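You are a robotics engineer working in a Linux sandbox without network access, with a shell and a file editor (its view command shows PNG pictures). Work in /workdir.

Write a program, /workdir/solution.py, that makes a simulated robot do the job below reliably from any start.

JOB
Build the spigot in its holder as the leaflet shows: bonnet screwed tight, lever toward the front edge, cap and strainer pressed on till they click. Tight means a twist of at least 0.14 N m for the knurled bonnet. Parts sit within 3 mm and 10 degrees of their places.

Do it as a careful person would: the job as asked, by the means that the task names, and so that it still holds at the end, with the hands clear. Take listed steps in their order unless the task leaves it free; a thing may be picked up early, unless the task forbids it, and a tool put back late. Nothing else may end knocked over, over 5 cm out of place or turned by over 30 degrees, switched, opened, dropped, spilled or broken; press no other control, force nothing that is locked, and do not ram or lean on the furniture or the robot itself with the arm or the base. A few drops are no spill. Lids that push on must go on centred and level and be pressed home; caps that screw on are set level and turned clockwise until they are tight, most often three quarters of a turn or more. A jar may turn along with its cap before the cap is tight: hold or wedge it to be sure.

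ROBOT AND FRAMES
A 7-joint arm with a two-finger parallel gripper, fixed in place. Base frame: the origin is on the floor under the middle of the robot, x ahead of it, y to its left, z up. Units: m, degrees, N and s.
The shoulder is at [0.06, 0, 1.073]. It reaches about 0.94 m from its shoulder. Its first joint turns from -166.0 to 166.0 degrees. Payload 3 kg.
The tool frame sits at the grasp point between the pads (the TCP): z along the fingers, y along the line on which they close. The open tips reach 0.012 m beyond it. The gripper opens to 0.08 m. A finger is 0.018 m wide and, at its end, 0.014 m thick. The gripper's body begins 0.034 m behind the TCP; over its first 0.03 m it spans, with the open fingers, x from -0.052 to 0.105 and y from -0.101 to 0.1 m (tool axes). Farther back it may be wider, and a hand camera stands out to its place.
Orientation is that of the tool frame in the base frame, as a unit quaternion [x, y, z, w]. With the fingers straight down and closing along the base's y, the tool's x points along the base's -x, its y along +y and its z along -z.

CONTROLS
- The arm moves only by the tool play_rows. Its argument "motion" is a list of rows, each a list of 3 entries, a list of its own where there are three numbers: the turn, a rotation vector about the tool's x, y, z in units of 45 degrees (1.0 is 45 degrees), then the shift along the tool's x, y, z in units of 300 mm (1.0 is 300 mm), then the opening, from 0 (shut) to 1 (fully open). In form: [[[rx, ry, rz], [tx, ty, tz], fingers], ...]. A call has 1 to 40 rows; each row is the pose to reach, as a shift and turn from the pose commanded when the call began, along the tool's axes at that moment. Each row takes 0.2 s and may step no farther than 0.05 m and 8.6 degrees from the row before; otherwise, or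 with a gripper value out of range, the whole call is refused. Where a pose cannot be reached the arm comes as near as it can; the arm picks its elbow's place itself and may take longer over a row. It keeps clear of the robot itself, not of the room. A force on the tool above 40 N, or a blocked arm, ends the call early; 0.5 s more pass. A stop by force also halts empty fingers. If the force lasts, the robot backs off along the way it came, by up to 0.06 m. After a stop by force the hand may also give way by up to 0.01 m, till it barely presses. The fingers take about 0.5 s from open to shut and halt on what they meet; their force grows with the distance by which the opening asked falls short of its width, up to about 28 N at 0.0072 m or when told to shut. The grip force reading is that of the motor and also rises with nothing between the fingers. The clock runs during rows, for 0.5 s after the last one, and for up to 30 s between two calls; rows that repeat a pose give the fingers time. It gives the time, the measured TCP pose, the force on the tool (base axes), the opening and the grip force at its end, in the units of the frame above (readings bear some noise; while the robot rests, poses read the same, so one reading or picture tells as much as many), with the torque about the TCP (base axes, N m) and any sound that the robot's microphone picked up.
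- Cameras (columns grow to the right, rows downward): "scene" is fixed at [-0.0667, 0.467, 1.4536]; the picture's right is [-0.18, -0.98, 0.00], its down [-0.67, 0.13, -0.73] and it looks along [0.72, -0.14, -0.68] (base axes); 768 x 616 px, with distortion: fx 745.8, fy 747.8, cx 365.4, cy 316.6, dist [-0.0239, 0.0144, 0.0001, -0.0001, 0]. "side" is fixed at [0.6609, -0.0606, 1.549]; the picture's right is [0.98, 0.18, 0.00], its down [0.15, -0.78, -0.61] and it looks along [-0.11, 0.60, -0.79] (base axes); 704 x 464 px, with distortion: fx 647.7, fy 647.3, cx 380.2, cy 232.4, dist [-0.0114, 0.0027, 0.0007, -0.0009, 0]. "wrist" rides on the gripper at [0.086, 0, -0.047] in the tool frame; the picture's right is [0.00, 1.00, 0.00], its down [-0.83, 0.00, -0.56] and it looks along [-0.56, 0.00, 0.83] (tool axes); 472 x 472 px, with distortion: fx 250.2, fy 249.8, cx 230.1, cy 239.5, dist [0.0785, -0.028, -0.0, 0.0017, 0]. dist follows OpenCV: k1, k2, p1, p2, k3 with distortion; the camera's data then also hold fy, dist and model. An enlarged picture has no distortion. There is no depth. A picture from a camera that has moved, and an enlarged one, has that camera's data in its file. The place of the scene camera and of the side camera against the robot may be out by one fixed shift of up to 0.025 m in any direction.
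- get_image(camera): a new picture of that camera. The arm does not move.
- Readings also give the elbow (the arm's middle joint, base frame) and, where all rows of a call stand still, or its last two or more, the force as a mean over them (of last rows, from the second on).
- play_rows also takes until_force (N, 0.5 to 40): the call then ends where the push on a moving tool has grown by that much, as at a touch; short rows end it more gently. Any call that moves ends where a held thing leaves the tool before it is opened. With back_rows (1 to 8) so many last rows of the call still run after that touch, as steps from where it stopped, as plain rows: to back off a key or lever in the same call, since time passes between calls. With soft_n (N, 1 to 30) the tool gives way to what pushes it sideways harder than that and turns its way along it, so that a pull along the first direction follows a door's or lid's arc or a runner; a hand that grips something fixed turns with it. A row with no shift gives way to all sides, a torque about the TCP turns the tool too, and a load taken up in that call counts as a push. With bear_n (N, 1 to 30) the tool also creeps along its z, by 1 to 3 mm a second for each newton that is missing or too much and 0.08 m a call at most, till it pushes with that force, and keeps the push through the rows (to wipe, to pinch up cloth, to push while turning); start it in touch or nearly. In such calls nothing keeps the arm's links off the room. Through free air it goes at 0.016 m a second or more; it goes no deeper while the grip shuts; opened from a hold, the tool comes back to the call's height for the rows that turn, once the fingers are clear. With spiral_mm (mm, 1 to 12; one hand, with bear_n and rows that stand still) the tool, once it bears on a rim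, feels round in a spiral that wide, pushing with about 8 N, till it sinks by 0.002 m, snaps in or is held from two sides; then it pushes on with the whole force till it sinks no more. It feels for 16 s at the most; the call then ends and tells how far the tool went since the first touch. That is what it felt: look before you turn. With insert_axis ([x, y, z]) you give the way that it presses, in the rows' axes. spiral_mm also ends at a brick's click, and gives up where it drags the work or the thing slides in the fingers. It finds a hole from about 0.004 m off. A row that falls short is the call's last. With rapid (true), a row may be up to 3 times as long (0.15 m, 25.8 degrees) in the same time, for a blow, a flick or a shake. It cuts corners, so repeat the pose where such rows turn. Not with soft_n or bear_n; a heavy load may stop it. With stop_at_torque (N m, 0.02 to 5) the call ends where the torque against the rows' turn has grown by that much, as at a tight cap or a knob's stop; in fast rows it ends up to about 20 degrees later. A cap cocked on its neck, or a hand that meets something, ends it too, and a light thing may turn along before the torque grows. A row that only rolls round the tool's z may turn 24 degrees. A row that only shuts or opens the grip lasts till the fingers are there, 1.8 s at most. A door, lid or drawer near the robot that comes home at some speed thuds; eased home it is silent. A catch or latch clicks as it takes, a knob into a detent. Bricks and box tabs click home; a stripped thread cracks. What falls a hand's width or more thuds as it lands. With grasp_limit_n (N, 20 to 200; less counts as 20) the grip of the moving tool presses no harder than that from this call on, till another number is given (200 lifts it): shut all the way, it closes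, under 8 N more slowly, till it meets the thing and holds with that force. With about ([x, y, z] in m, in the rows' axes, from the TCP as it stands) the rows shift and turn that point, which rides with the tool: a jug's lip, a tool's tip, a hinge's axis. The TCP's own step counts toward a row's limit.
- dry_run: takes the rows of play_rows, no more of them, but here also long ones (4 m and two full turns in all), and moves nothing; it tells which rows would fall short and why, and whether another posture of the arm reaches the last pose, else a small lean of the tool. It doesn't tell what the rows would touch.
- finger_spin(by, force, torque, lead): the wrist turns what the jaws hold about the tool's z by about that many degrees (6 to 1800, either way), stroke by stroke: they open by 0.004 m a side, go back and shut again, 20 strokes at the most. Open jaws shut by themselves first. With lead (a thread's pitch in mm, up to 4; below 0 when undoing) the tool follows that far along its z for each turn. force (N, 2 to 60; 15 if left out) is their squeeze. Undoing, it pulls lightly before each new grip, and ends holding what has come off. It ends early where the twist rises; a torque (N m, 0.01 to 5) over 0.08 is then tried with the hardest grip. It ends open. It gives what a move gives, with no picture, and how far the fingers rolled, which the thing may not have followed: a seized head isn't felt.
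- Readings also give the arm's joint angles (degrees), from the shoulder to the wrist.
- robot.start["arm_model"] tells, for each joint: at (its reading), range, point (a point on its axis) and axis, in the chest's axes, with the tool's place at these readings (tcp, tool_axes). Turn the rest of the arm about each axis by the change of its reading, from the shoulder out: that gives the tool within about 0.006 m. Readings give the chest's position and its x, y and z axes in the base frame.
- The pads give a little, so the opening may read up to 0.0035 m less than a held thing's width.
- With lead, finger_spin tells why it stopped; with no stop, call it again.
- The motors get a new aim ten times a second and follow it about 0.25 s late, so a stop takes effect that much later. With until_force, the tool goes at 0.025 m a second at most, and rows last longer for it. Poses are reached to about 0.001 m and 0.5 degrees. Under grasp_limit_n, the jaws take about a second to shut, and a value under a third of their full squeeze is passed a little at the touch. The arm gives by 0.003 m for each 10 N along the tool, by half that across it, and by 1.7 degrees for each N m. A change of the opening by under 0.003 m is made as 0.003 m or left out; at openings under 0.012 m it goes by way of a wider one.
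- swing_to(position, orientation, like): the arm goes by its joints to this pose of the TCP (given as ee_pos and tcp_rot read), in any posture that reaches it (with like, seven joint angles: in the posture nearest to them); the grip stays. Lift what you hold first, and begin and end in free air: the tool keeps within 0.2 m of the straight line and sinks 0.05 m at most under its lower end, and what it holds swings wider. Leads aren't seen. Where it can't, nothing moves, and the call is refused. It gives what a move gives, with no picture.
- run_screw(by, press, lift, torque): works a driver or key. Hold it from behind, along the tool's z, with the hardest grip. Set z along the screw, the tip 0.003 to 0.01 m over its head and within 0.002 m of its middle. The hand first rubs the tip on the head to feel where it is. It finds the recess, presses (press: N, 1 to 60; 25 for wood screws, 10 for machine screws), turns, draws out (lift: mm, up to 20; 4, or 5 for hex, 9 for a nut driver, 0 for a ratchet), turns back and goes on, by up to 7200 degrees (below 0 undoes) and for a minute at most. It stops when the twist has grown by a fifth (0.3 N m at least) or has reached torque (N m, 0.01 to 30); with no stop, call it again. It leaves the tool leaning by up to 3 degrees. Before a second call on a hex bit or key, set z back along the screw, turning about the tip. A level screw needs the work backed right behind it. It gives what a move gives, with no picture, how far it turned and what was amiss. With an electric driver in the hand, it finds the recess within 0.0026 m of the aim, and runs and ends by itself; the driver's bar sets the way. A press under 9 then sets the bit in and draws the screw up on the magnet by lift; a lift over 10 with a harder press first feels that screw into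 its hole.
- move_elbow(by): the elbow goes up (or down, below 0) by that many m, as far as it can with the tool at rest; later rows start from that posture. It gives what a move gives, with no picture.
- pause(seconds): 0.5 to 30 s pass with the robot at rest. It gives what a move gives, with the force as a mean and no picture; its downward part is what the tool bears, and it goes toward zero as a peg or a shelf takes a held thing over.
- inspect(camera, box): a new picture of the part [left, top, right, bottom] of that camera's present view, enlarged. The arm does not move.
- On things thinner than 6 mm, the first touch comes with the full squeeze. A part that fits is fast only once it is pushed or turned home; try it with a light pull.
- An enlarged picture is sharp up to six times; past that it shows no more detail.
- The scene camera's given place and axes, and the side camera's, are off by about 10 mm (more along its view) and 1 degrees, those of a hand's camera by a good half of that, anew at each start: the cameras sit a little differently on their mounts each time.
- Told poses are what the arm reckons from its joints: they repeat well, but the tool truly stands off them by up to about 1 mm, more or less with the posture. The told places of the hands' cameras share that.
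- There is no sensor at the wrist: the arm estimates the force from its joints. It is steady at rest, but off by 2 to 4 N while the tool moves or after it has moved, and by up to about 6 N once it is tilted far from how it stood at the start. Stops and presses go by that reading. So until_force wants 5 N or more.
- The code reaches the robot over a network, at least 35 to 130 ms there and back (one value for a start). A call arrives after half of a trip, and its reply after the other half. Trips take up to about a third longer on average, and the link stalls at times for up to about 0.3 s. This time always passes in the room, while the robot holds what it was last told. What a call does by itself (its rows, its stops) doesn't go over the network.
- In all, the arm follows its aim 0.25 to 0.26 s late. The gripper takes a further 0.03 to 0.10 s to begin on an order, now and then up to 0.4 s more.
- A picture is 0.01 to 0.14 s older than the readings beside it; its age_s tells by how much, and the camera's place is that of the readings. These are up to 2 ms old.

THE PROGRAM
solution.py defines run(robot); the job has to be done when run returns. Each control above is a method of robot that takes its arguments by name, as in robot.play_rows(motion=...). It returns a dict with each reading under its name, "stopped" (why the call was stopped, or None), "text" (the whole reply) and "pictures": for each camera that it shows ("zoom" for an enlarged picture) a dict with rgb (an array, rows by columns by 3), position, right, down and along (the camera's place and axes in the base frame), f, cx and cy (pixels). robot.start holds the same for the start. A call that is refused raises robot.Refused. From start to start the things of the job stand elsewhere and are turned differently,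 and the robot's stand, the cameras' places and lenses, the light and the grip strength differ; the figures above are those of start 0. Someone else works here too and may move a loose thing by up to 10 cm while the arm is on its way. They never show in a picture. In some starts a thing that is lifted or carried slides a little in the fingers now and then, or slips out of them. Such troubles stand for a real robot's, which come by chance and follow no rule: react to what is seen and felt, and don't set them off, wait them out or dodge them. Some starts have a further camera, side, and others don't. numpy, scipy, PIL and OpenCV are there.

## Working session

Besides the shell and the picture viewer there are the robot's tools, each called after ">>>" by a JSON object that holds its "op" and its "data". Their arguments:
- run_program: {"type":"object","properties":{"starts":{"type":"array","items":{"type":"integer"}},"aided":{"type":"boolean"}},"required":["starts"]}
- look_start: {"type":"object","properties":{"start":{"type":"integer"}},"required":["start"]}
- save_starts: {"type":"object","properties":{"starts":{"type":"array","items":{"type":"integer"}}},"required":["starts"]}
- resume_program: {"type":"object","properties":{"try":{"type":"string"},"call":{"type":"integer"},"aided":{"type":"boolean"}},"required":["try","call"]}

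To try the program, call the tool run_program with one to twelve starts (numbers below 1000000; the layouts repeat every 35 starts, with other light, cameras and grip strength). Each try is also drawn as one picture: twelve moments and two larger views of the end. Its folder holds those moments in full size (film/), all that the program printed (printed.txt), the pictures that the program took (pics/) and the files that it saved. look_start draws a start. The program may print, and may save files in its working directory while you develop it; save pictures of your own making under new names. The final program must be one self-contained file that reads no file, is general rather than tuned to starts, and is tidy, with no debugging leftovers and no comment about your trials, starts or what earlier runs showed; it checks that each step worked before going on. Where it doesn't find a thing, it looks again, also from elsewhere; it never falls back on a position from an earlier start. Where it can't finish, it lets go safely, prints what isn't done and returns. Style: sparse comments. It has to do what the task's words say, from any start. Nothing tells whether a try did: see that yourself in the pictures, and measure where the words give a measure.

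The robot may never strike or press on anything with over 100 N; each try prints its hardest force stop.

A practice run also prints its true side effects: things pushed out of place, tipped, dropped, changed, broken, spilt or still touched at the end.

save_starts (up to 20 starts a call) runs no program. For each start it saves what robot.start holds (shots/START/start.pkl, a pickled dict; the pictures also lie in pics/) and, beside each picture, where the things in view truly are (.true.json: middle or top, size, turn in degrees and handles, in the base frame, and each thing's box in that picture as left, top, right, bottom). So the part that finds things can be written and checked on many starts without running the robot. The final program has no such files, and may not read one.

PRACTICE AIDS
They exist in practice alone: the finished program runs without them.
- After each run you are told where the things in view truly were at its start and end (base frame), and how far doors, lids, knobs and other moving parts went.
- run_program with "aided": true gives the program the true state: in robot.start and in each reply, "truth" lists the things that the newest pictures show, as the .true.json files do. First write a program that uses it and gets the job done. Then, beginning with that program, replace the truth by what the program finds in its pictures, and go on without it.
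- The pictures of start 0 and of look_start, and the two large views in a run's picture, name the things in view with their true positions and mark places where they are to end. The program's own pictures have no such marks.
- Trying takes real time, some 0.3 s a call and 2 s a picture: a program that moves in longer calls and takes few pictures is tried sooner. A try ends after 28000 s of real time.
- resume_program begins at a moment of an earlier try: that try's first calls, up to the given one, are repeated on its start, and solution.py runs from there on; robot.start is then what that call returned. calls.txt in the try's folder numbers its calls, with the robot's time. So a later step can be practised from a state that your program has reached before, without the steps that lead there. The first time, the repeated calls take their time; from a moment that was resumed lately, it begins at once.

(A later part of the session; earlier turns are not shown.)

```bash
cd /workdir && ls src dev | head -120 && wc -l src/*.py && cat dev/build.sh && cat dev/run_dev.py
```

```text
dev:
ba0.py
build.sh
devlib.py
dims.py
ed.py
fit0.py
fit1.py
fitdims.py
hook.py
lib.py
mont.py
n.sh
old
r1.py
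run_collect.py
run_d1.py
run_dev.py
run_e1.py
run_g1.py
run_h1.py
run_h2.py
run_phys.py
show.py
sp.py
st.py
sum.sh
sv.py
t1.py
t10.py
t11.py
t12.py
t13.py
t14.py
t15.py
t16.py
t17.py
t18.py
t19.py
t2.py
t20.py
t21.py
t22.py
t23.py
t24.py
t25.py
t26.py
t27.py
t28.py
t29.py
t3.py
t30.py
t31.py
t32.py
t33.py
t34.py
t35.py
t36.py
t37.py
t38.py
t39.py
t4.py
t40.py
t41.py
t42.py
t43.py
t44.py
t45.py
t46.py
t5.py
t50.py
t51.py
t52.py
t53.py
t54.py
t55.py
t56.py
t57.py
t6.py
t60.py
t61.py
t62.py
t63.py
t64.py
t7.py
t8.py
t9.py
tab.py
tags.py
tr.py
truth.py

src:
a_geom.py
b_shape.py
c_parts.py
d_vision.py
e_arm.py
f_find.py
g_room.py
h_plan.py
i_bench.py
j_job.py
    73 src/a_geom.py
   122 src/b_shape.py
   208 src/c_parts.py
   204 src/d_vision.py
   222 src/e_arm.py
   129 src/f_find.py
    70 src/g_room.py
   365 src/h_plan.py
   313 src/i_bench.py
   487 src/j_job.py
  2193 total
#!/bin/sh
cd /workdir
cat src/*.py dev/hook.py "$@" > solution.py && python3 -c "import ast;ast.parse(open('solution.py').read())" && wc -l solution.py


def run(robot):
    job = Job(robot)
    try:
        job.prepare()
        job.build()
        print('OK', job.doubts)
    except Exception as e:
        note('FAILED', _tb.format_exc()); print('FAILED', repr(e))
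    try:
        job.withdraw()
    finally:
        note('END', 'cpu %.0f real %.0f' % (_time.process_time(), _time.time() - _T0))
        _save(he=job.arm.eye_error, poses=job.poses, start=robot.start)
```

```bash
cd /workdir && cat src/a_geom.py src/b_shape.py src/c_parts.py
```

```text
"""Builds the crock spigot in its holder. Lengths are in mm and angles in degrees; poses are 4x4 matrices."""
from contextlib import suppress
from functools import cache
from itertools import chain, pairwise
from typing import NamedTuple

import cv2
import numpy as np
from numpy.linalg import inv, norm
from scipy.optimize import least_squares
from scipy.spatial import cKDTree
from scipy.spatial.transform import Rotation

TABLE = 740.0
X, Y, Z = np.eye(3)


# ---------------------------------------------------------------- poses

def shift(x=0.0, y=0.0, z=0.0):
    T = np.eye(4)
    T[:3, 3] = x, y, z
    return T


def turn(axis, angle=1.0):
    T = np.eye(4)
    T[:3, :3] = cv2.Rodrigues(np.radians(np.asarray(axis, float) * angle))[0]
    return T


def frame(axes, origin):
    T = shift(*origin)
    T[:3, :3] = axes
    return T


def apply(T, points):
    return np.asarray(points, float) @ T[:3, :3].T + T[:3, 3]


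def unit(v):
    return v / np.maximum(norm(v, axis=-1, keepdims=True), 1e-9)


def rotvec(T):
    return Rotation.from_matrix(T[:3, :3]).as_rotvec(degrees=True)


def heading(v):
    return np.degrees(np.arctan2(v[1], v[0]))


def wrap(angle, period=360.0):
    return (angle + period / 2) % period - period / 2


def between(a, b):
    return np.degrees(np.arccos(np.clip(unit(a) @ unit(b), -1, 1)))


def near(A, B, distance, angle):
    return norm((A - B)[:3, 3]) < distance and norm(rotvec(A @ inv(B))) < angle


def nudge(T, step, about):
    """T shifted by step[:3] and turned by step[3:] about a point, in the outer frame."""
    return shift(*(about + step[:3])) @ turn(step[3:]) @ shift(*-about) @ T


def grid(extent, step):
    axes = [np.arange(-int(e / step), int(e / step) + 1) * step for e in extent]
    return np.stack(np.meshgrid(*axes), -1).reshape(-1, 3).astype(float)

# ---------------------------------------------------------------- shapes

class Shape:
    """Convex solids, for hiding and clearance, and the edges that show in a picture."""

    def __init__(self, spacing=1.5):
        self.spacing = spacing
        self.solids, self.hulls, self.barrels = [], [], []
        self.points, self.tangents, self.corners = np.zeros((3, 0, 3))

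    def _solid(self, outline, span, T):
        a = np.array(outline, float)
        d = np.roll(a, -1, 0) - a
        n = unit(np.c_[d[:, 1], -d[:, 0]])
        n *= np.sign(np.sum(n * (a - a.mean(0))))
        keep = np.ones(len(a), bool) if span else (a[:, 0] > 0) | (d[:, 0] != 0)
        self.solids.append((inv(T), n[keep], np.sum(n * a, 1)[keep], span))
        if span:
            corners = [(x, y, z) for x, y in a for z in span]
        else:
            corners = [(r * np.cos(k * np.pi / 6), r * np.sin(k * np.pi / 6), z) for r, z in a for k in range(12)]
        self.hulls.append(apply(T, corners))
        self.corners = np.vstack(self.hulls)

    def lathe(self, outline, T=np.eye(4)):
        self._solid(outline, None, T)

    def tube(self, inner, outer, z0, z1, T=np.eye(4), outlined=True):
        self.lathe([(inner, z0), (outer, z0), (outer, z1), (inner, z1)], T)
        if outlined:
            self.barrels.append((T, outer, z0, z1))

    def prism(self, outline, z0, z1, T=np.eye(4)):
        self._solid(outline, (z0, z1), T)

    def box(self, x, y, z, T=np.eye(4)):
        self.prism([(x[0], y[0]), (x[1], y[0]), (x[1], y[1]), (x[0], y[1])], *sorted(z), T)

    def _edge(self, points, tangents, T):
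        self.points = np.vstack([self.points, apply(T, points)])
        self.tangents = np.vstack([self.tangents, unit(tangents) @ T[:3, :3].T])

    def circle(self, r, z, T=np.eye(4), arc=(0, 360)):
        n = max(4, int(np.radians(arc[1] - arc[0]) * max(round(r), 4) / self.spacing))
        a = np.radians(arc[0] + (arc[1] - arc[0]) * (np.arange(n) + 0.5) / n)
        self._edge(np.c_[r * np.cos(a), r * np.sin(a), np.full(n, z)], np.c_[-np.sin(a), np.cos(a), 0 * a], T)

    def line(self, *corners, T=np.eye(4)):
        for a, b in zip(np.array(corners[:-1], float), np.array(corners[1:], float)):
            n = max(3, int(norm(b - a) / self.spacing))
            self._edge(a + np.outer((np.arange(n) + 0.5) / n, b - a), np.tile(b - a, (n, 1)), T)

    def port(self, wall, r, z, angle):
        """The edge of a cross hole of radius r in a round wall."""
        a = (np.arange(14) + 0.5) * 2 * np.pi / 14
        y, x = r * np.cos(a), np.sqrt(wall ** 2 - (r * np.cos(a)) ** 2)
        self._edge(np.c_[x, y, z + r * np.sin(a)], np.c_[y * np.sin(a) / x, -np.sin(a), np.cos(a)], turn(Z, angle))

    def add(self, other, T):
        self.solids += [(P @ inv(T), *solid) for P, *solid in other.solids]
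        self.barrels += [(T @ P, *barrel) for P, *barrel in other.barrels]
        self.hulls += [apply(T, hull) for hull in other.hulls]
        self.corners = np.vstack(self.hulls)
        self._edge(other.points, other.tangents, T)

    def finished(self, middle=(0, 0, 0)):
        self.middle = np.array(middle, float)
        self.radius = norm(self.corners - self.middle, axis=1).max(initial=0)
        return self

    def distance(self, points):
        """Distance from the solids, negative inside; near corners it is a little short."""
        best = np.full(len(points), np.inf)
        for T, n, c, span in self.solids:
            p = apply(T, points)
            if span:
                d = np.maximum((n @ p[:, :2].T - c[:, None]).max(0), np.maximum(span[0] - p[:, 2], p[:, 2] - span[1]))
            else:
                d = (n @ np.array([np.hypot(p[:, 0], p[:, 1]), p[:, 2]]) - c[:, None]).max(0)
            best = np.minimum(best, d)
        return best

    def skin(self, step):
        """Points on the surface, about step apart."""
        lo, hi = self.corners.min(0), self.corners.max(0)
        points = (lo + hi) / 2 + grid((hi - lo) / 2 + step, step)
        points = points[abs(self.distance(points)) < 0.55 * step]
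        for _ in range(3):
            slope = np.transpose([self.distance(points + e) - self.distance(points - e) for e in 0.01 * np.eye(3)])
            points = points - unit(slope) * self.distance(points)[:, None]
        rails = [np.linspace(a, b, int(2 * norm(b - a) / step) + 2) for a, b in self.corners.reshape(-1, 2, 3)]
        return np.vstack([points, *rails])

    def edges(self, eye):
        """Edge points and tangents, with the outlines of round walls as seen from eye."""
        points, tangents = [self.points], [self.tangents]
        for T, r, z0, z1 in self.barrels:
            e = apply(inv(T), eye)
            if np.hypot(e[0], e[1]) > 1.5 * r:
                n = max(3, int((z1 - z0) / self.spacing))
                z = z0 + (z1 - z0) * (np.arange(n) + 0.5) / n
                for side in (-1, 1):
                    a = np.arctan2(e[1], e[0]) + side * np.arccos(r / np.hypot(e[0], e[1]))
                    points.append(apply(T, np.c_[np.full(n, r * np.cos(a)), np.full(n, r * np.sin(a)), z]))
                    tangents.append(np.tile(T[:3, 2], (n, 1)))
        return np.vstack(points), np.vstack(tangents)


RAY = np.r_[0.5, 1, 1.6, np.arange(2.5, 30, 1.5), np.arange(30, 80, 3)]


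def hidden(points, eye, things):
    """Which points lie behind one of things, a list of (shape, pose, margin)."""
    rays = points[:, None] + unit(eye - points)[:, None] * RAY[:, None]
    out = np.zeros(len(points), bool)
    for shape, T, margin in things:
        left = np.flatnonzero(~out)
        d = shape.distance(apply(inv(T), rays[left].reshape(-1, 3))).reshape(len(left), len(RAY))
        out[left] = (d < margin).any(1)
    return out


# ---------------------------------------------------------------- the things of the job
# The holder's x runs from spout to shank and its y away from the front edge. Round parts lie along their z.

ALONG_X = turn(Y, 90)
FLOOR = 34.1
SHANK = shift(z=17.55) @ ALONG_X
RINGS = dict(seal=(5.46, 12.87, 2.35, 1.0), gasket=(8.4, 15.88, 3.05, 1.22))
ARROW = [(-19.2, -27, 56.3), (-6.05, -32.1, 56.3), (-6.05, -21.9, 56.3)]


def holder_shape():
    s = Shape(3.0)
    w, l, top = 21.8, 33.83, 55.85
    s.box((-32, 32), (-56, 56), (0, 8))
    s.box((-w, w), (-l, l), (8, FLOOR))
    for j in (-1, 1):
        s.prism([(-FLOOR, j * l), (-top, j * l), (-top, j * 19.6), (2 - top, j * 17.6), (-FLOOR, j * 17.6)], -w, w, ALONG_X)
        s.line((-w, j * 19.6, top), (-w, j * l, top), (w, j * l, top), (w, j * 19.6, top), (-w, j * 19.6, top))
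        s.line((-17.8, j * 17.6, top - 2), (17.8, j * 17.6, top - 2))
        s.line((-17.8, j * 17.6, FLOOR), (17.8, j * 17.6, FLOOR))
        s.line((-w, j * l, 8), (w, j * l, 8))
        s.line((j * w, -l, 8), (j * w, l, 8))
        s.line((j * w, -8.75, FLOOR), (j * w, 8.75, FLOOR))
        for i in (-1, 1):
            s.box((i * 17.8, i * w), (j * 8.75, j * 17.6), (FLOOR, top - 0.5))
            s.line((i * w, j * l, 8), (i * w, j * l, top))
            for x in (17.8, w):
                s.line((i * x, j * 8.75, FLOOR), (i * x, j * 8.75, top - 3))
            s.circle(3.16, 8.75, shift(i * 20.05, j * 45.05))
    s.line(*ARROW, ARROW[0])
    return s.finished((0, 0, 36))


def shank_shape():
    s = Shape(1.0)
    s.tube(0, 8.02, 27.05, 60.6, SHANK)
    s.tube(0, 6.5, 60, 62.1, SHANK, outlined=False)
    for r, x in (8.02, 60.65), (6.53, 62.1):
        s.circle(r, x, SHANK)
    return s.finished(apply(SHANK, (0, 0, 58)))


def body_shape():
    s = Shape()
    s.add(shank_shape(), np.eye(4))
    s.tube(13.4, 17.05, 0.7, 35)
    s.tube(0, 16, 0, 2.5, outlined=False)
    s.tube(14.7, 16.7, 30, 35.55, outlined=False)
    s.tube(0, 8, 15, 24, SHANK, outlined=False)
    s.tube(0, 15.8, 24.1, 27.05, SHANK)
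    s.tube(0, 7.5, -40, -16, SHANK)
    s.tube(0, 7.5, 3, 22, shift(x=-43), outlined=False)
    for r, z in (16.75, 35.55), (14.67, 35.55), (13.4, 34.2), (17.05, 0.7):
        s.circle(r, z)
    for x in (24.1, 27.05):
        s.circle(15.8, x, SHANK)
    return s.finished((0, 0, 25))


def liner_shape():
    s = Shape()
    s.tube(10.35, 13.02, 0.8, 29.5)
    for r, z in (13.02, 29.9), (11.2, 29.95), (10.35, 29.2), (13.02, 0.8), (11.2, 0.05), (10.35, 0.8):
        s.circle(r, z)
    for angle in (0, 90, 180, 270):
        s.port(13.02, 3.42, 15, angle)
    return s.finished((0, 0, 18))


def core_shape():
    s = Shape(1.0)
    s.tube(0, 10.02, 1, 29.9)
    s.tube(0, 5, 29.9, 44.35)
    s.box((-3.9, 3.9), (-2.8, 2.8), (44, 56.9))
    s.tube(0, 2.62, 56.9, 65.25)
    s.tube(0, 1.8, 65, 66.05, outlined=False)
    for r, z in (10.02, 1), (9.7, 29.9), (5, 29.9), (5, 44.35), (2.62, 65.25), (1.8, 66.05):
        s.circle(r, z)
    for k in (-1, 1):
        a, b = 3.9 * k, 2.8 * k
        s.line((a, -b, 46), (a, -b, 56.9), (a, b, 56.9))
        s.line((a, b, 46), (a, b, 56.9), (-a, b, 56.9))
        s.port(10.02, 3.9, 14.9, 90 * k)
    return s.finished((0, 0, 35))


def ring_shape(name, width=99.0):
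    """The rings are soft: between the fingers they are only so wide along their y."""
    inner, outer, half, lead = RINGS[name]
    squeeze = max(1 - width / 2 / outer, 0)
    s, T = Shape(), np.diag([1 + squeeze / 7, 1 - squeeze, 1, 1])
    s.lathe([(inner, lead - half), (inner + lead, -half), (outer, -half), (outer, half), (inner + lead, half), (inner, half - lead)], T)
    s.barrels += [(T, outer, -half, half)] * 3
    for k in (-1, 1):
        for r, z in (outer, half), (inner + lead, half), (inner, half - lead):
            s.circle(r, k * z, T)
    return s.finished((0, 0, 0))


def bonnet_shape():
    s = Shape()
    s.tube(5.53, 20.75, 12, 20.05)
    s.tube(17.5, 21, 0.2, 12)
    for r, z in (20.72, 20.05), (5.53, 20.05), (21, 0.3):
        s.circle(r, z)
    return s.finished((0, 0, 15))


def lever_shape():
    s = Shape()
    s.box((-6, 6), (-51, -4), (0, 12))
    for k in (-1, 1):
        s.box((k * 4.5, k * 9.9), (-5, 5), (0, 12))
        s.prism([(-9.9, k * 3.4), (9.9, k * 3.4), (9.3, k * 6), (5.5, k * 9.8), (-5.5, k * 9.8), (-9.3, k * 6)], 0, 12)
    for z in (0.1, 12):
        for k in (-1, 1):
            s.line((k * 5.98, -48, z), (k * 5.98, -9.93, z), (k * 9.32, -6.6, z))
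            s.line((k * 9.94, -4, z), (k * 9.94, 3, z))
            s.line((k * 3.4, -51.7, z), (k * 5.6, -49.6, z))
            s.line((k * 6, 8.9, z), (k * 9, 5.9, z))
        s.line((-2.5, -52.05, z), (2.5, -52.05, z))
        s.line((-3, 9.85, z), (3, 9.85, z))
    s.line((-4.47, -3.38, 12), (4.47, -3.38, 12), (4.47, 3.38, 12), (-4.47, 3.38, 12), (-4.47, -3.38, 12))
    return s.finished((0, -12, 9))


def cap_shape():
    s = Shape(1.0)
    s.tube(0, 8.52, 0.05, 12.4)
    s.lathe([(0, 12.4), (8.5, 12.4), (6, 14.9), (0, 14.9)])
    for r, z in (8.52, 0.05), (8.52, 12.4), (6, 14.9):
        s.circle(r, z)
    return s.finished((0, 0, 9))


def strainer_shape():
    s = Shape()
    s.tube(8.35, 11.48, 0.05, 16)
    s.tube(0, 10.52, 16, 37)
    s.lathe([(0, 37), (10.5, 37), (7.5, 40), (0, 40)])
    for r, z in (11.45, 0), (9.67, 0), (8.35, 1.3), (11.45, 16), (7.55, 40):
        s.circle(r, z)
    return s.finished((0, 0, 14))


def rest_shape():
    s = Shape(4.0)
    s.box((-24, 24), (-80, 80), (0, 5))
    for z in (0, 5):
        s.line((-24, -80, z), (24, -80, z), (24, 80, z), (-24, 80, z), (-24, -80, z))
    s.tube(0, 8, 5, 12.5, shift(y=56), outlined=False)
    for k in (-1, 1):
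        s.box((k * 3.7, k * 7.5), (-13.75, 13.75), (5, 13.5))
        s.box((-3.3, 3.3), (k * 13.5, k * 17), (5, 13))
        s.box((-13.5, 13.5), (k * 9.7 - 56, k * 12.8 - 56), (5, 10))
    return s.finished((0, 0, 5))


def bottle_shape():
    s = Shape(3.0)
    s.lathe([(0, 0), (29, 0), (29, 100), (17, 145), (0, 145)])
    s.circle(13.5, 145)
    return s.finished((0, 0, 70))


def leaflet_shape():
    """A wall that leans back from the leaflet's front edge."""
    s = Shape()
    s.prism([(0, -5), (-275, 175), (-275, 220), (0, 220)], -650, 260, ALONG_X)
    return s.finished((0, 0, 0))


def finger_shape(opening):
    s = Shape()
    for k in (-1, 1):
        y = opening / 2
        s.box((-9, 9), (k * y, k * (y + 14)), (-6, 12))
        s.prism([(6, k * (y + 7)), (6, k * (y + 15)), (40, k * (y + 27)), (40, k * (y + 12))], -10.5, 10.5, ALONG_X)
    return s.finished((0, 0, 0))


def pad_shape():
    """The edges that the wrist camera sees of the open fingers."""
    s = Shape(0.8)
    for k in (-1, 1):
        s.line((7.5, k * 43, 10.68), (7.5, k * 50, 10.68))
        s.line((-9, k * 43.5, -5.5), (-9, k * 48, -5.5))
        s.line((8.73, k * 54.33, -4), (8.72, k * 54.26, 8))
        s.line((9, k * 49.36, -4), (8.72, k * 49.49, 8))
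    return s.finished((0, 0, 0))


def hand_shape():
    s = Shape()
    s.prism([(17, -34), (28, -90), (-28, -90), (-17, -34)], -102, 102, turn(X, 90))
    s.box((-32, 32), (-102, 102), (-125, -90))
    s.box((-53, -20), (-22, 22), (-86, -42))
    s.box((76, 114), (-19, 19), (-83, -44))
    s.prism([(20, -82), (80, -58), (85, -80), (25, -104)], -10, 10, turn(X, 90))
    s.tube(0, 50, -290, -105, outlined=False)
    return s.finished((0, 0, -60))


SHAPES = dict(holder=holder_shape(), rest=rest_shape(), body=body_shape(), liner=liner_shape(), core=core_shape(),
              seal=ring_shape("seal"), bonnet=bonnet_shape(), lever=lever_shape(), cap=cap_shape(),
              gasket=ring_shape("gasket"), strainer=strainer_shape(),
              shank=shank_shape(), leaflet=leaflet_shape(), bottle=bottle_shape(), pads=pad_shape())
```

```bash
cd /workdir && cat src/d_vision.py src/e_arm.py
```

```text
# ---------------------------------------------------------------- pictures

def told_pose(picture):
    axes = np.transpose([picture["right"], picture["down"], picture["along"]])
    return frame(Rotation.from_matrix(axes).as_matrix(), 1000 * np.array(picture["position"]))


class View:
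    """An undistorted picture with its camera pose and its oriented edge points."""

    def __init__(self, picture, pose):
        self.rgb = np.ascontiguousarray(picture["rgb"])
        self.f, self.centre = picture["f"], np.array([picture["cx"], picture["cy"]])
        self.size = np.array(self.rgb.shape[1::-1])
        self.pose = pose
        self.screens = []
        self.maps = None
        self._find_edges()

    @property
    def eye(self):
        return self.pose[:3, 3]

    def _find_edges(self):
        image = cv2.GaussianBlur(np.sqrt(self.rgb.astype(np.float32) + 12), (0, 0), 1.1)
        gx, gy = (cv2.Scharr(image, -1, a, 1 - a) / 32 for a in (1, 0))
        xx, yy, xy = (gx * gx).sum(2), (gy * gy).sum(2), (gx * gy).sum(2)
        strength = np.sqrt((xx + yy + np.hypot(xx - yy, 2 * xy)) / 2)
        v, u = np.nonzero(strength[3:-3, 3:-3] > max(0.11, 2.8 * np.median(strength)))
        u, v = u + 3, v + 3
        angle = np.arctan2(2 * xy[v, u], xx[v, u] - yy[v, u]) / 2
        at, normal = np.c_[u, v].astype(float), np.c_[np.cos(angle), np.sin(angle)]
        mid = strength[v, u]
        lo, hi, far_lo, far_hi = (sample(strength, at + k * normal) for k in (-1, 1, -3, 3))
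        peak = (mid > lo) & (mid >= hi) & (np.minimum(far_lo, far_hi) < 0.6 * mid)
        offset = (lo - hi)[peak] / (2 * (lo + hi - 2 * mid)[peak])
        self.edge_normal, self.edge_strength = normal[peak], mid[peak]
        self.edge_at = at[peak] + offset[:, None] * self.edge_normal
        self.tree = cKDTree(self.edge_at)

    def drop_edges(self, which):
        self.edge_at, self.edge_normal, self.edge_strength = (a[~which] for a in (self.edge_at, self.edge_normal, self.edge_strength))
        self.tree = cKDTree(self.edge_at)

    def project(self, points):
        p = (points - self.eye) @ self.pose[:3, :3]
        return self.centre + self.f * p[..., :2] / np.maximum(p[..., 2:], 1)

    def normals(self, points, tangents):
        """Picture places of edge points, and the edges' normals there."""
        at = self.project(points)
        d = unit(self.project(points + 0.1 * tangents) - at)
        return at, np.stack([d[..., 1], -d[..., 0]], -1)

    def inside(self, at, border=4):
        return ((at > border) & (at < self.size - 1 - border)).all(-1)

    def scale(self, point):
        """Pixels to a millimetre at a point."""
        return self.f / max((point - self.eye) @ self.pose[:3, 2], 1)

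    def on_level(self, at, z):
        ray = np.concatenate([(at - self.centre) / self.f, np.ones(at.shape[:-1] + (1,))], -1) @ self.pose[:3, :3].T
        return self.eye + ray * (z - self.eye[2]) / np.minimum(ray[..., 2:], -1e-3)

    def edge_distance(self, at, normal):
        """Pixels to the nearest edge of like direction, to the nearest pixel."""
        if self.maps is None:
            angle = np.degrees(np.arctan2(self.edge_normal[:, 1], self.edge_normal[:, 0]))
            u, v = np.rint(self.edge_at).astype(int).T
            self.maps = np.zeros((12, *self.rgb.shape[:2]), np.float32)
            for k in range(12):
                mask, like = np.ones(self.rgb.shape[:2], np.uint8), abs(wrap(angle - 15 * k, 180)) < 16
                mask[v[like], u[like]] = 0
                self.maps[k] = cv2.distanceTransform(mask, cv2.DIST_L2, 3)
        k = np.rint(np.degrees(np.arctan2(normal[..., 1], normal[..., 0])) / 15).astype(int) % 12
        p = np.clip(np.rint(at).astype(int), 0, self.size - 1)
        return self.maps[k, p[..., 1], p[..., 0]]

    def nearest(self, at, normal, reach):
        """For each model point the signed pixel gap to the nearest like edge, nan where there is none."""
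        gap = np.full(len(at), np.nan)
        if len(self.edge_at) and len(at):
            d, i = self.tree.query(at, k=int(np.clip(5 * reach, 8, 40)), distance_upper_bound=reach + 0.7)
            i = np.minimum(i, len(self.edge_at) - 1)
            n = self.edge_normal[i]
            like = np.einsum("ijk,ik->ij", n, normal)
            d = np.where(abs(like) > 0.94, d, np.inf)
            best, rows = d.argmin(1), np.arange(len(at))
            found = np.isfinite(d[rows, best])
            across = np.sum((self.edge_at[i[rows, best]] - at) * n[rows, best], 1)
            gap[found] = across[found] / like[rows, best][found]
        return gap


def sample(image, at):
    u, v = np.clip(at, 0, np.array(image.shape[1::-1]) - 1.001).T
    i, j = v.astype(int), u.astype(int)
    a, b = v - i, u - j
    return (image[i, j] * (1 - b) + image[i, j + 1] * b) * (1 - a) + (image[i + 1, j] * (1 - b) + image[i + 1, j + 1] * b) * a


def visible(shape, T, view):
    """The edge points and tangents of a shape, in its own frame, that a view would show."""
    points, tangents = shape.edges(apply(inv(T), view.eye))
    placed = apply(T, points)
    keep = view.inside(view.project(placed))
    keep &= abs(np.sum(unit(placed - view.eye) * (tangents @ T[:3, :3].T), 1)) < 0.97
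    keep[keep] = ~hidden(placed[keep], view.eye, [(shape, T, -0.08)] + view.screens)
    return points[keep], tangents[keep]


def gaps(view, T, points, tangents, reach):
    at, normal = view.normals(apply(T, points), tangents @ T[:3, :3].T)
    return normal, view.nearest(at, normal, reach)


def pull(view, T, points, tangents, about, reach):
    """The normal equations by which a view's edges shift a pose and turn it about a point."""
    pixels = max(reach * view.scale(about), 1.2)
    normal, gap = gaps(view, T, points, tangents, pixels)
    ok = np.isfinite(gap)
    placed, n = apply(T, points[ok]), normal[ok]
    p = (placed - view.eye) @ view.pose[:3, :3]
    g = np.c_[n, -np.sum(n * p[:, :2], 1) / p[:, 2]] * (view.f / p[:, 2:]) @ view.pose[:3, :3].T
    J = np.c_[g, np.radians(np.cross(placed - about, g))]
    w = 0.5 / (1 + (2.5 * gap[ok] / pixels) ** 2) ** 2 / max(1, pixels / 2) ** 2
    return (J.T * w) @ J, (J.T * w) @ gap[ok]


def refine(shape, T, views, slack, reaches=(1.5, 0.8, 0.4, 0.25), prior=None, axes=np.eye(3)):
    """Fits a pose to the edges. slack: how far it may be from prior along axes (mm) and about them (degrees).

    Returns the pose and the share of its edges that the views show."""
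    prior = T if prior is None else prior
    free = np.kron(np.eye(2), axes) * np.array(slack, float)
    scaled = np.linalg.pinv(free)
    for reach in reaches:
        seen = [(view, *visible(shape, T, view)) for view in views]
        for _ in range(3):
            about = apply(T, shape.middle)
            A, b = np.eye(6), -scaled @ np.r_[about - apply(prior, shape.middle), rotvec(T @ inv(prior))]
            for view, points, tangents in seen:
                stiffness, force = pull(view, T, points, tangents, about, reach)
                A, b = A + free.T @ stiffness @ free, b + free.T @ force
            T = nudge(T, free @ np.linalg.solve(A, b), about)
    return T, support(shape, T, views, seen)


def support(shape, T, views, seen=None, reach=0.2):
    hits, count = 0.0, 8
    for view, points, tangents in seen or [(view, *visible(shape, T, view)) for view in views]:
        pixels = max(reach * view.scale(apply(T, shape.middle)), 1.2)
        gap = gaps(view, T, points, tangents, pixels)[1]
        hits += np.nansum(np.clip(1.3 - abs(gap) / pixels, 0, 1))
        count += len(points)
    return hits / count


def swivel(shape, T, views, period):
    """The best fit among those turns of T about its own z that leave it as level as it is: (pose, support)."""
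    reach = 1.3 if period == 360 else 0.4
    turns = [T @ turn(Z, a) for a in range(0, period or 1, 3)]
    turns = [P for P in turns if period < 360 or max(abs(P - T)[2, :2]) < 0.15]
    turns.sort(key=lambda P: -support(shape, P, views, reach=reach))
    fits = [refine(shape, P, views, (0.5, 0.5, 0.2, 0.3, 0.3, 3), (reach, 0.5, 0.25), axes=T[:3, :3]) for P in [T] + turns[:4]]
    return max(fits, key=lambda fit: fit[1])


def sweep(shape, T, views, offsets, blur):
    """Coarse scores of the pose T shifted by each of offsets; blur is the gap (mm) that still counts."""
    score, count = np.zeros(len(offsets)), np.full(len(offsets), 6.0)
    for view in views:
        points, tangents = visible(shape, T, view)
        stride = max(1, len(points) // 90)
        placed = apply(T, points[::stride])
        normal = view.normals(placed, tangents[::stride] @ T[:3, :3].T)[1]
        at = view.project(placed + offsets[:, None])
        inside = view.inside(at)
        pixels = max(blur * view.scale(apply(T, shape.middle)), 1.5)
        score += (np.clip(1 - view.edge_distance(at, normal) / pixels, 0, 1) * inside).sum(1)
        count += len(placed)
    return score / count


def candidates(shape, guesses, views, step, keep):
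    """The likeliest poses among the guesses, each a pose and the offsets to try it at, which lie step apart."""
    found = []
    for T, offsets in guesses:
        score = sweep(shape, T, views, offsets, 1.3 * step)
        for _ in range(max(2, keep // len(guesses))):
            k = score.argmax()
            found.append((score[k], shift(*offsets[k]) @ T))
            score[norm(offsets - offsets[k], axis=1) < 1.8 * step] = -1
    return [T for _, T in sorted(found, key=lambda item: -item[0])[:keep]]


def search(shape, guesses, views, extent, step, slack, keep=4):
    """The best fit within extent (mm along x, y, z) of any of the guesses: (pose, support)."""
    reaches = [r for r in (3.2, 1.6, 0.8) if r < 1.7 * step] + [0.4, 0.25]
    found = candidates(shape, [(T, grid(extent, step)) for T in guesses], views, step, keep)
    fits = [refine(shape, T, views, slack, reaches) for T in found]
    return max(fits, key=lambda fit: fit[1])


# ---------------------------------------------------------------- the arm

DOWN = turn(Y, 180)
MOUNT = frame(np.transpose([Y, (-0.8267, 0, -0.5627), (-0.5627, 0, 0.8267)]), (85.7, 0, -46.6))


def lean_of(T):
    """The turn about a level axis that takes a tool from upright to T."""
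    return unit(np.cross(-Z, T[:3, 2])) * between(-Z, T[:3, 2])


class Joints:
    """The arm's geometry: which posture reaches a pose, and where its links are then."""

    def __init__(self, start):
        model = start["arm_model"]
        chest = frame(np.transpose(start["chest axes"]), 1000 * np.array(start["chest position"]))
        self.zero, self.range = np.array(model["at"]), np.array(model["range"])
        self.points = apply(chest, 1000 * np.array(model["point"]))
        self.axes = unit(np.array(model["axis"]) @ chest[:3, :3].T)
        self.tool = chest @ frame(np.transpose(model["tool_axes"]), 1000 * np.array(model["tcp"]))
        self.shoulder = self.points[0]

    def bearing(self, T):
        return heading(T[:3, 3] - 200 * T[:3, 2] - self.shoulder)

    def roll(self, T):
        """About what the last joint reads at a pose."""
        yaw = heading(-(turn(-lean_of(T)) @ T)[:3, 0])
        middle = self.range[6].mean()
        return wrap(self.bearing(T) - yaw - middle) + middle

    def forward(self, angles):
        R, t = np.tile(np.eye(3), (len(angles), 1, 1)), np.zeros((len(angles), 3))
        points, axes = [], []
        for k in range(7):
            points.append(R @ self.points[k] + t)
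            axes.append(R @ self.axes[k])
            step = Rotation.from_rotvec(axes[k] * (angles[:, [k]] - self.zero[k]), degrees=True).as_matrix()
            R, t = step @ R, np.einsum("nij,nj->ni", step, t - points[k]) + points[k]
        return R @ self.tool[:3, :3], R @ self.tool[:3, 3] + t, np.stack(points, 1), np.stack(axes, 1)

    def solve(self, poses):
        """For each pose: the room (degrees) left to the joints' limits, below 0 if out of reach, their places and their angles."""
        poses = np.array(poses)
        angles = np.array([(self.bearing(T), 45, 0, 85, 0, 55, self.roll(T)) for T in poses])
        limits = self.range.copy()
        limits[3, 0] = 32  # the elbow is straight here
        mobility = np.array([1, 1, 0.15, 1, 0.6, 1, 1])
        for k in range(24):
            R, p, points, axes = self.forward(angles)
            twist = Rotation.from_matrix(poses[:, :3, :3] @ R.transpose(0, 2, 1)).as_rotvec()
            error = np.c_[(poses[:, :3, 3] - p) / 300, twist]
            J = np.concatenate([np.cross(axes, p[:, None] - points) / 300, axes], 2) * mobility[:, None]
            damped = J.transpose(0, 2, 1) @ J + (0.02 if k < 6 else 0.001) * np.eye(6)
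            step = np.degrees(J @ np.linalg.solve(damped, error[..., None]))[..., 0] * mobility
            step /= np.maximum(1, abs(step).max(1, keepdims=True) / 20)
            angles = np.clip(angles + step, *limits.T)
        room = np.minimum(angles - limits[:, 0], limits[:, 1] - angles).min(1)
        # A wrist that passes through its straight pose may come out turned over.
        bend = np.degrees(np.arcsin(np.sin(np.radians(angles[:, 5])) * np.cos(np.radians(angles[:, 4]))))
        return np.where(abs(error).max(1) < 0.002, np.minimum(room, np.maximum(bend + 5, 0)), -1), points, angles

    def path(self, A, B, step=20.0):
        """Poses from A to B: straight, and rolling the way that the last joint can go."""
        yaw = wrap(self.bearing(B) - self.bearing(A)) - self.roll(B) + self.roll(A)
        first, last = lean_of(A), lean_of(B)
        way = B[:3, 3] - A[:3, 3]
        n = int(max(norm(way) / step, (abs(yaw) + norm(last - first)) / 8)) + 1
        upright = turn(-first) @ A
        return [frame((turn(first + k * (last - first)) @ turn(Z, k * yaw) @ upright)[:3, :3], A[:3, 3] + k * way)
                for k in np.arange(1, n + 1) / n]


class Arm:
    """Moves the tool and takes pictures. Poses are in the frame that the wrist camera's told place gives."""

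    def __init__(self, robot):
        self.robot, self.joints = robot, Joints(robot.start)
        self.bias, self.eye_error, self.clicked = np.zeros(3), np.eye(4), False
        self.read(robot.start)
        self.aim, self.asked = self.tool, 80.0

    def read(self, reply):
        self.reply = reply
        self.tool = frame(Rotation.from_quat(reply["tcp_rot"]).as_matrix(), 1000 * np.array(reply["ee_pos"]) + self.bias)
        self.force, self.opening = np.array(reply["wrist_force"]), 1000 * reply["opening"]
        self.clicked |= any(word in str(reply.get("heard")) for word in ("snap", "click"))
        return reply

    def rows(self, poses):
        steps = [inv(self.aim) @ T for T in poses]
        return [[(rotvec(D) / 45).tolist(), (D[:3, 3] / 300).tolist(), float(self.asked / 80)] for D in steps]

    def play(self, poses, loaded=False, **options):
        """One call. Returns why it stopped, or None. loaded: something may keep the tool from its aim."""
        try:
            reply = self.read(self.robot.play_rows(motion=self.rows(poses), **options))
        except self.robot.Refused as refusal:
            note("   refused", refusal, self.reply["joint angles"])
            return str(refusal)
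        off = np.r_[poses[-1][:3, 3] - self.tool[:3, 3], rotvec(poses[-1] @ inv(self.tool))]
        slack = np.repeat([40, 10] if loaded else [0.6, 0.3], 3) * (not reply["stopped"])
        self.aim = nudge(self.tool, np.clip(off, -slack, slack), self.tool[:3, 3])
        if reply["stopped"]: note("   stopped:", reply["stopped"], self.force)
        return reply["stopped"]

    def follow(self, poses, **options):
        for k in range(0, len(poses), 20):
            stopped = self.play(poses[k:k + 20] + poses[-1:] * (k + 20 >= len(poses)), **options)
            if stopped:
                return stopped

    def move(self, goal, step=20.0, **options):
        return self.follow(self.joints.path(self.aim, goal, step), **options)

    def travel(self, poses):
        """Follows a long way in stages. The arm picks its own posture, which lets the elbow sink unless it is raised again."""
        for k in range(0, len(poses), 10):
            sag = self.joints.solve([self.tool])[1][0, 3, 2] - 1000 * self.reply["elbow"][2]
            if sag > 50:
                self.read(self.robot.move_elbow(by=sag / 1000))
                note("   elbow raised", sag, self.reply["joint angles"])
            if stopped := self.follow(poses[k:k + 10]):
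                return stopped

    def assume(self, angles):
        """Goes by the joints to a posture. False if the arm finds no way there."""
        R, p = self.joints.forward(np.array([angles]))[:2]
        try:
            self.read(self.robot.swing_to(position=(p[0] / 1000).tolist(), orientation=Rotation.from_matrix(R[0]).as_quat().tolist(),
                                          like=list(map(float, angles))))
        except self.robot.Refused:
            note("   swing refused", np.array(angles), self.reply["joint angles"])
            return False
        note("   swung", np.array(angles), self.reply["joint angles"])
        self.aim = self.tool
        return True

    def swing(self, goal):
        """Goes to a pose high up, in the arm's usual posture.

        If need be it turns round stretched upright, and first backs away from the mast on its stand."""
        wanted = self.joints.solve([goal])[2][0]
        for back in () if self.assume(wanted) else (0, 50):
            arc = np.linspace(0, back * np.sign(self.joints.bearing(self.tool)), 1 + back // 4)
            self.follow([nudge(self.aim, np.r_[0, 0, 0, a * Z], self.joints.shoulder) for a in arc])
            now = self.reply["joint angles"]
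            upright = [(angles[0], -25, angles[2], 45, angles[4], 20, angles[6]) for angles in (now, wanted)]
            if all(self.assume(angles) for a, b in pairwise([now, *upright, wanted]) for angles in np.linspace(a, b, 4)[1:]):
                break
        self.travel(self.joints.path(self.aim, goal, 40))

    def settle(self, goal):
        """Goes to a pose close by as exactly as the arm can."""
        for _ in range(3):
            stopped = self.move(goal, 8)
            if stopped or abs(self.aim - goal)[:3, 3].max() < 0.1 and abs(rotvec(goal @ inv(self.aim))).max() < 0.1:
                return stopped

    def ease(self):
        """Takes back the push that the tool exerts."""
        if norm(self.aim[:3, 3] - self.tool[:3, 3]) > 0.8:
            self.move(self.tool)

    def push(self, end, way, force, beyond, until_click, off):
        """Pushes along way in small steps, till the force is reached or the tool is so far beyond the pose end.

        It begins off its line by the vector off, and takes what it bears on back to that line."""
        # The arm yields less along the line from its shoulder, so a straight push is aimed a little aside.
        line = unit(self.tool[:3, 3] - self.joints.shoulder)
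        give = way - 0.7 * line * (line @ way)
        aside, idle, lag = give / (give @ way) - way, self.force, 0.0
        for _ in range(40):
            gone = (self.tool - end)[:3, 3] @ way
            if gone > beyond or lag > 30 or (idle - self.force) @ way > force or until_click and self.clicked:
                break
            if self.play([shift(*(gone + lag + 2.5) * way + lag * aside + np.clip(1.5 - lag / 3, -0.3, 1) * off) @ end] * 2, loaded=True):
                break
            lag = (self.aim - self.tool)[:3, 3] @ way
            note("   push %.1f lag %.1f" % (gone, lag), self.force - idle, (self.tool - end)[:3, 3], self.clicked)

    def grip(self, opening):
        self.asked = np.clip(opening, 0, 80)
        for _ in range(3):
            if not self.play([self.aim] * 2) or abs(self.opening - self.asked) < 3:
                break

    def spin(self, angle, torque, pitch):
        """Turns what stands between the fingers. True if the torque was reached."""
        reply = self.read(self.robot.finger_spin(by=angle, force=20, torque=torque, lead=pitch))
        self.aim, self.asked = self.tool, min(self.opening, 80)
        note("   spin", reply["stopped"], reply.get("fingers rolled"), reply.get("strokes"), self.tool, reply["text"][-160:].replace("\n", "; "))
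        return "torque" in reply["text"]

    def camera(self, tool):
        return tool @ MOUNT @ self.eye_error

    def picture(self, camera, box):
        picture = self.robot.inspect(camera=camera, box=[int(round(v)) for v in box])["pictures"]["zoom"]
        if camera != "wrist":
            return View(picture, told_pose(picture))
        tool = told_pose(picture) @ inv(MOUNT)
        change = tool[:3, 3] - self.tool[:3, 3]
        self.bias, self.tool, self.aim = self.bias + change, tool, shift(*change) @ self.aim
        view = View(picture, self.camera(tool))
        view.tool = tool
        return view

    def look(self, point, size, camera="wrist"):
        """An enlarged picture of about size mm round a point."""
        lens = self.robot.start["pictures"][camera]
        p = apply(inv(self.camera(self.tool) if camera == "wrist" else told_pose(lens)), point)
        ray, depth = p[:2] / max(p[2], 1), max(p[2], 1)
        square = min(ray @ ray, 1.5)
        at = (lens["cx"], lens["cy"]) + lens["f"] * ray * (1 + lens["dist"][0] * square + lens["dist"][1] * square ** 2)
        limit = np.array(lens["rgb"].shape[1::-1]) - 1
        half = limit / 2 * np.clip(lens["f"] * size / depth / limit.min(), 0.17, 1)
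        at = np.clip(at, half, limit - half)
        return self.picture(camera, np.r_[at - half, at + half])
```

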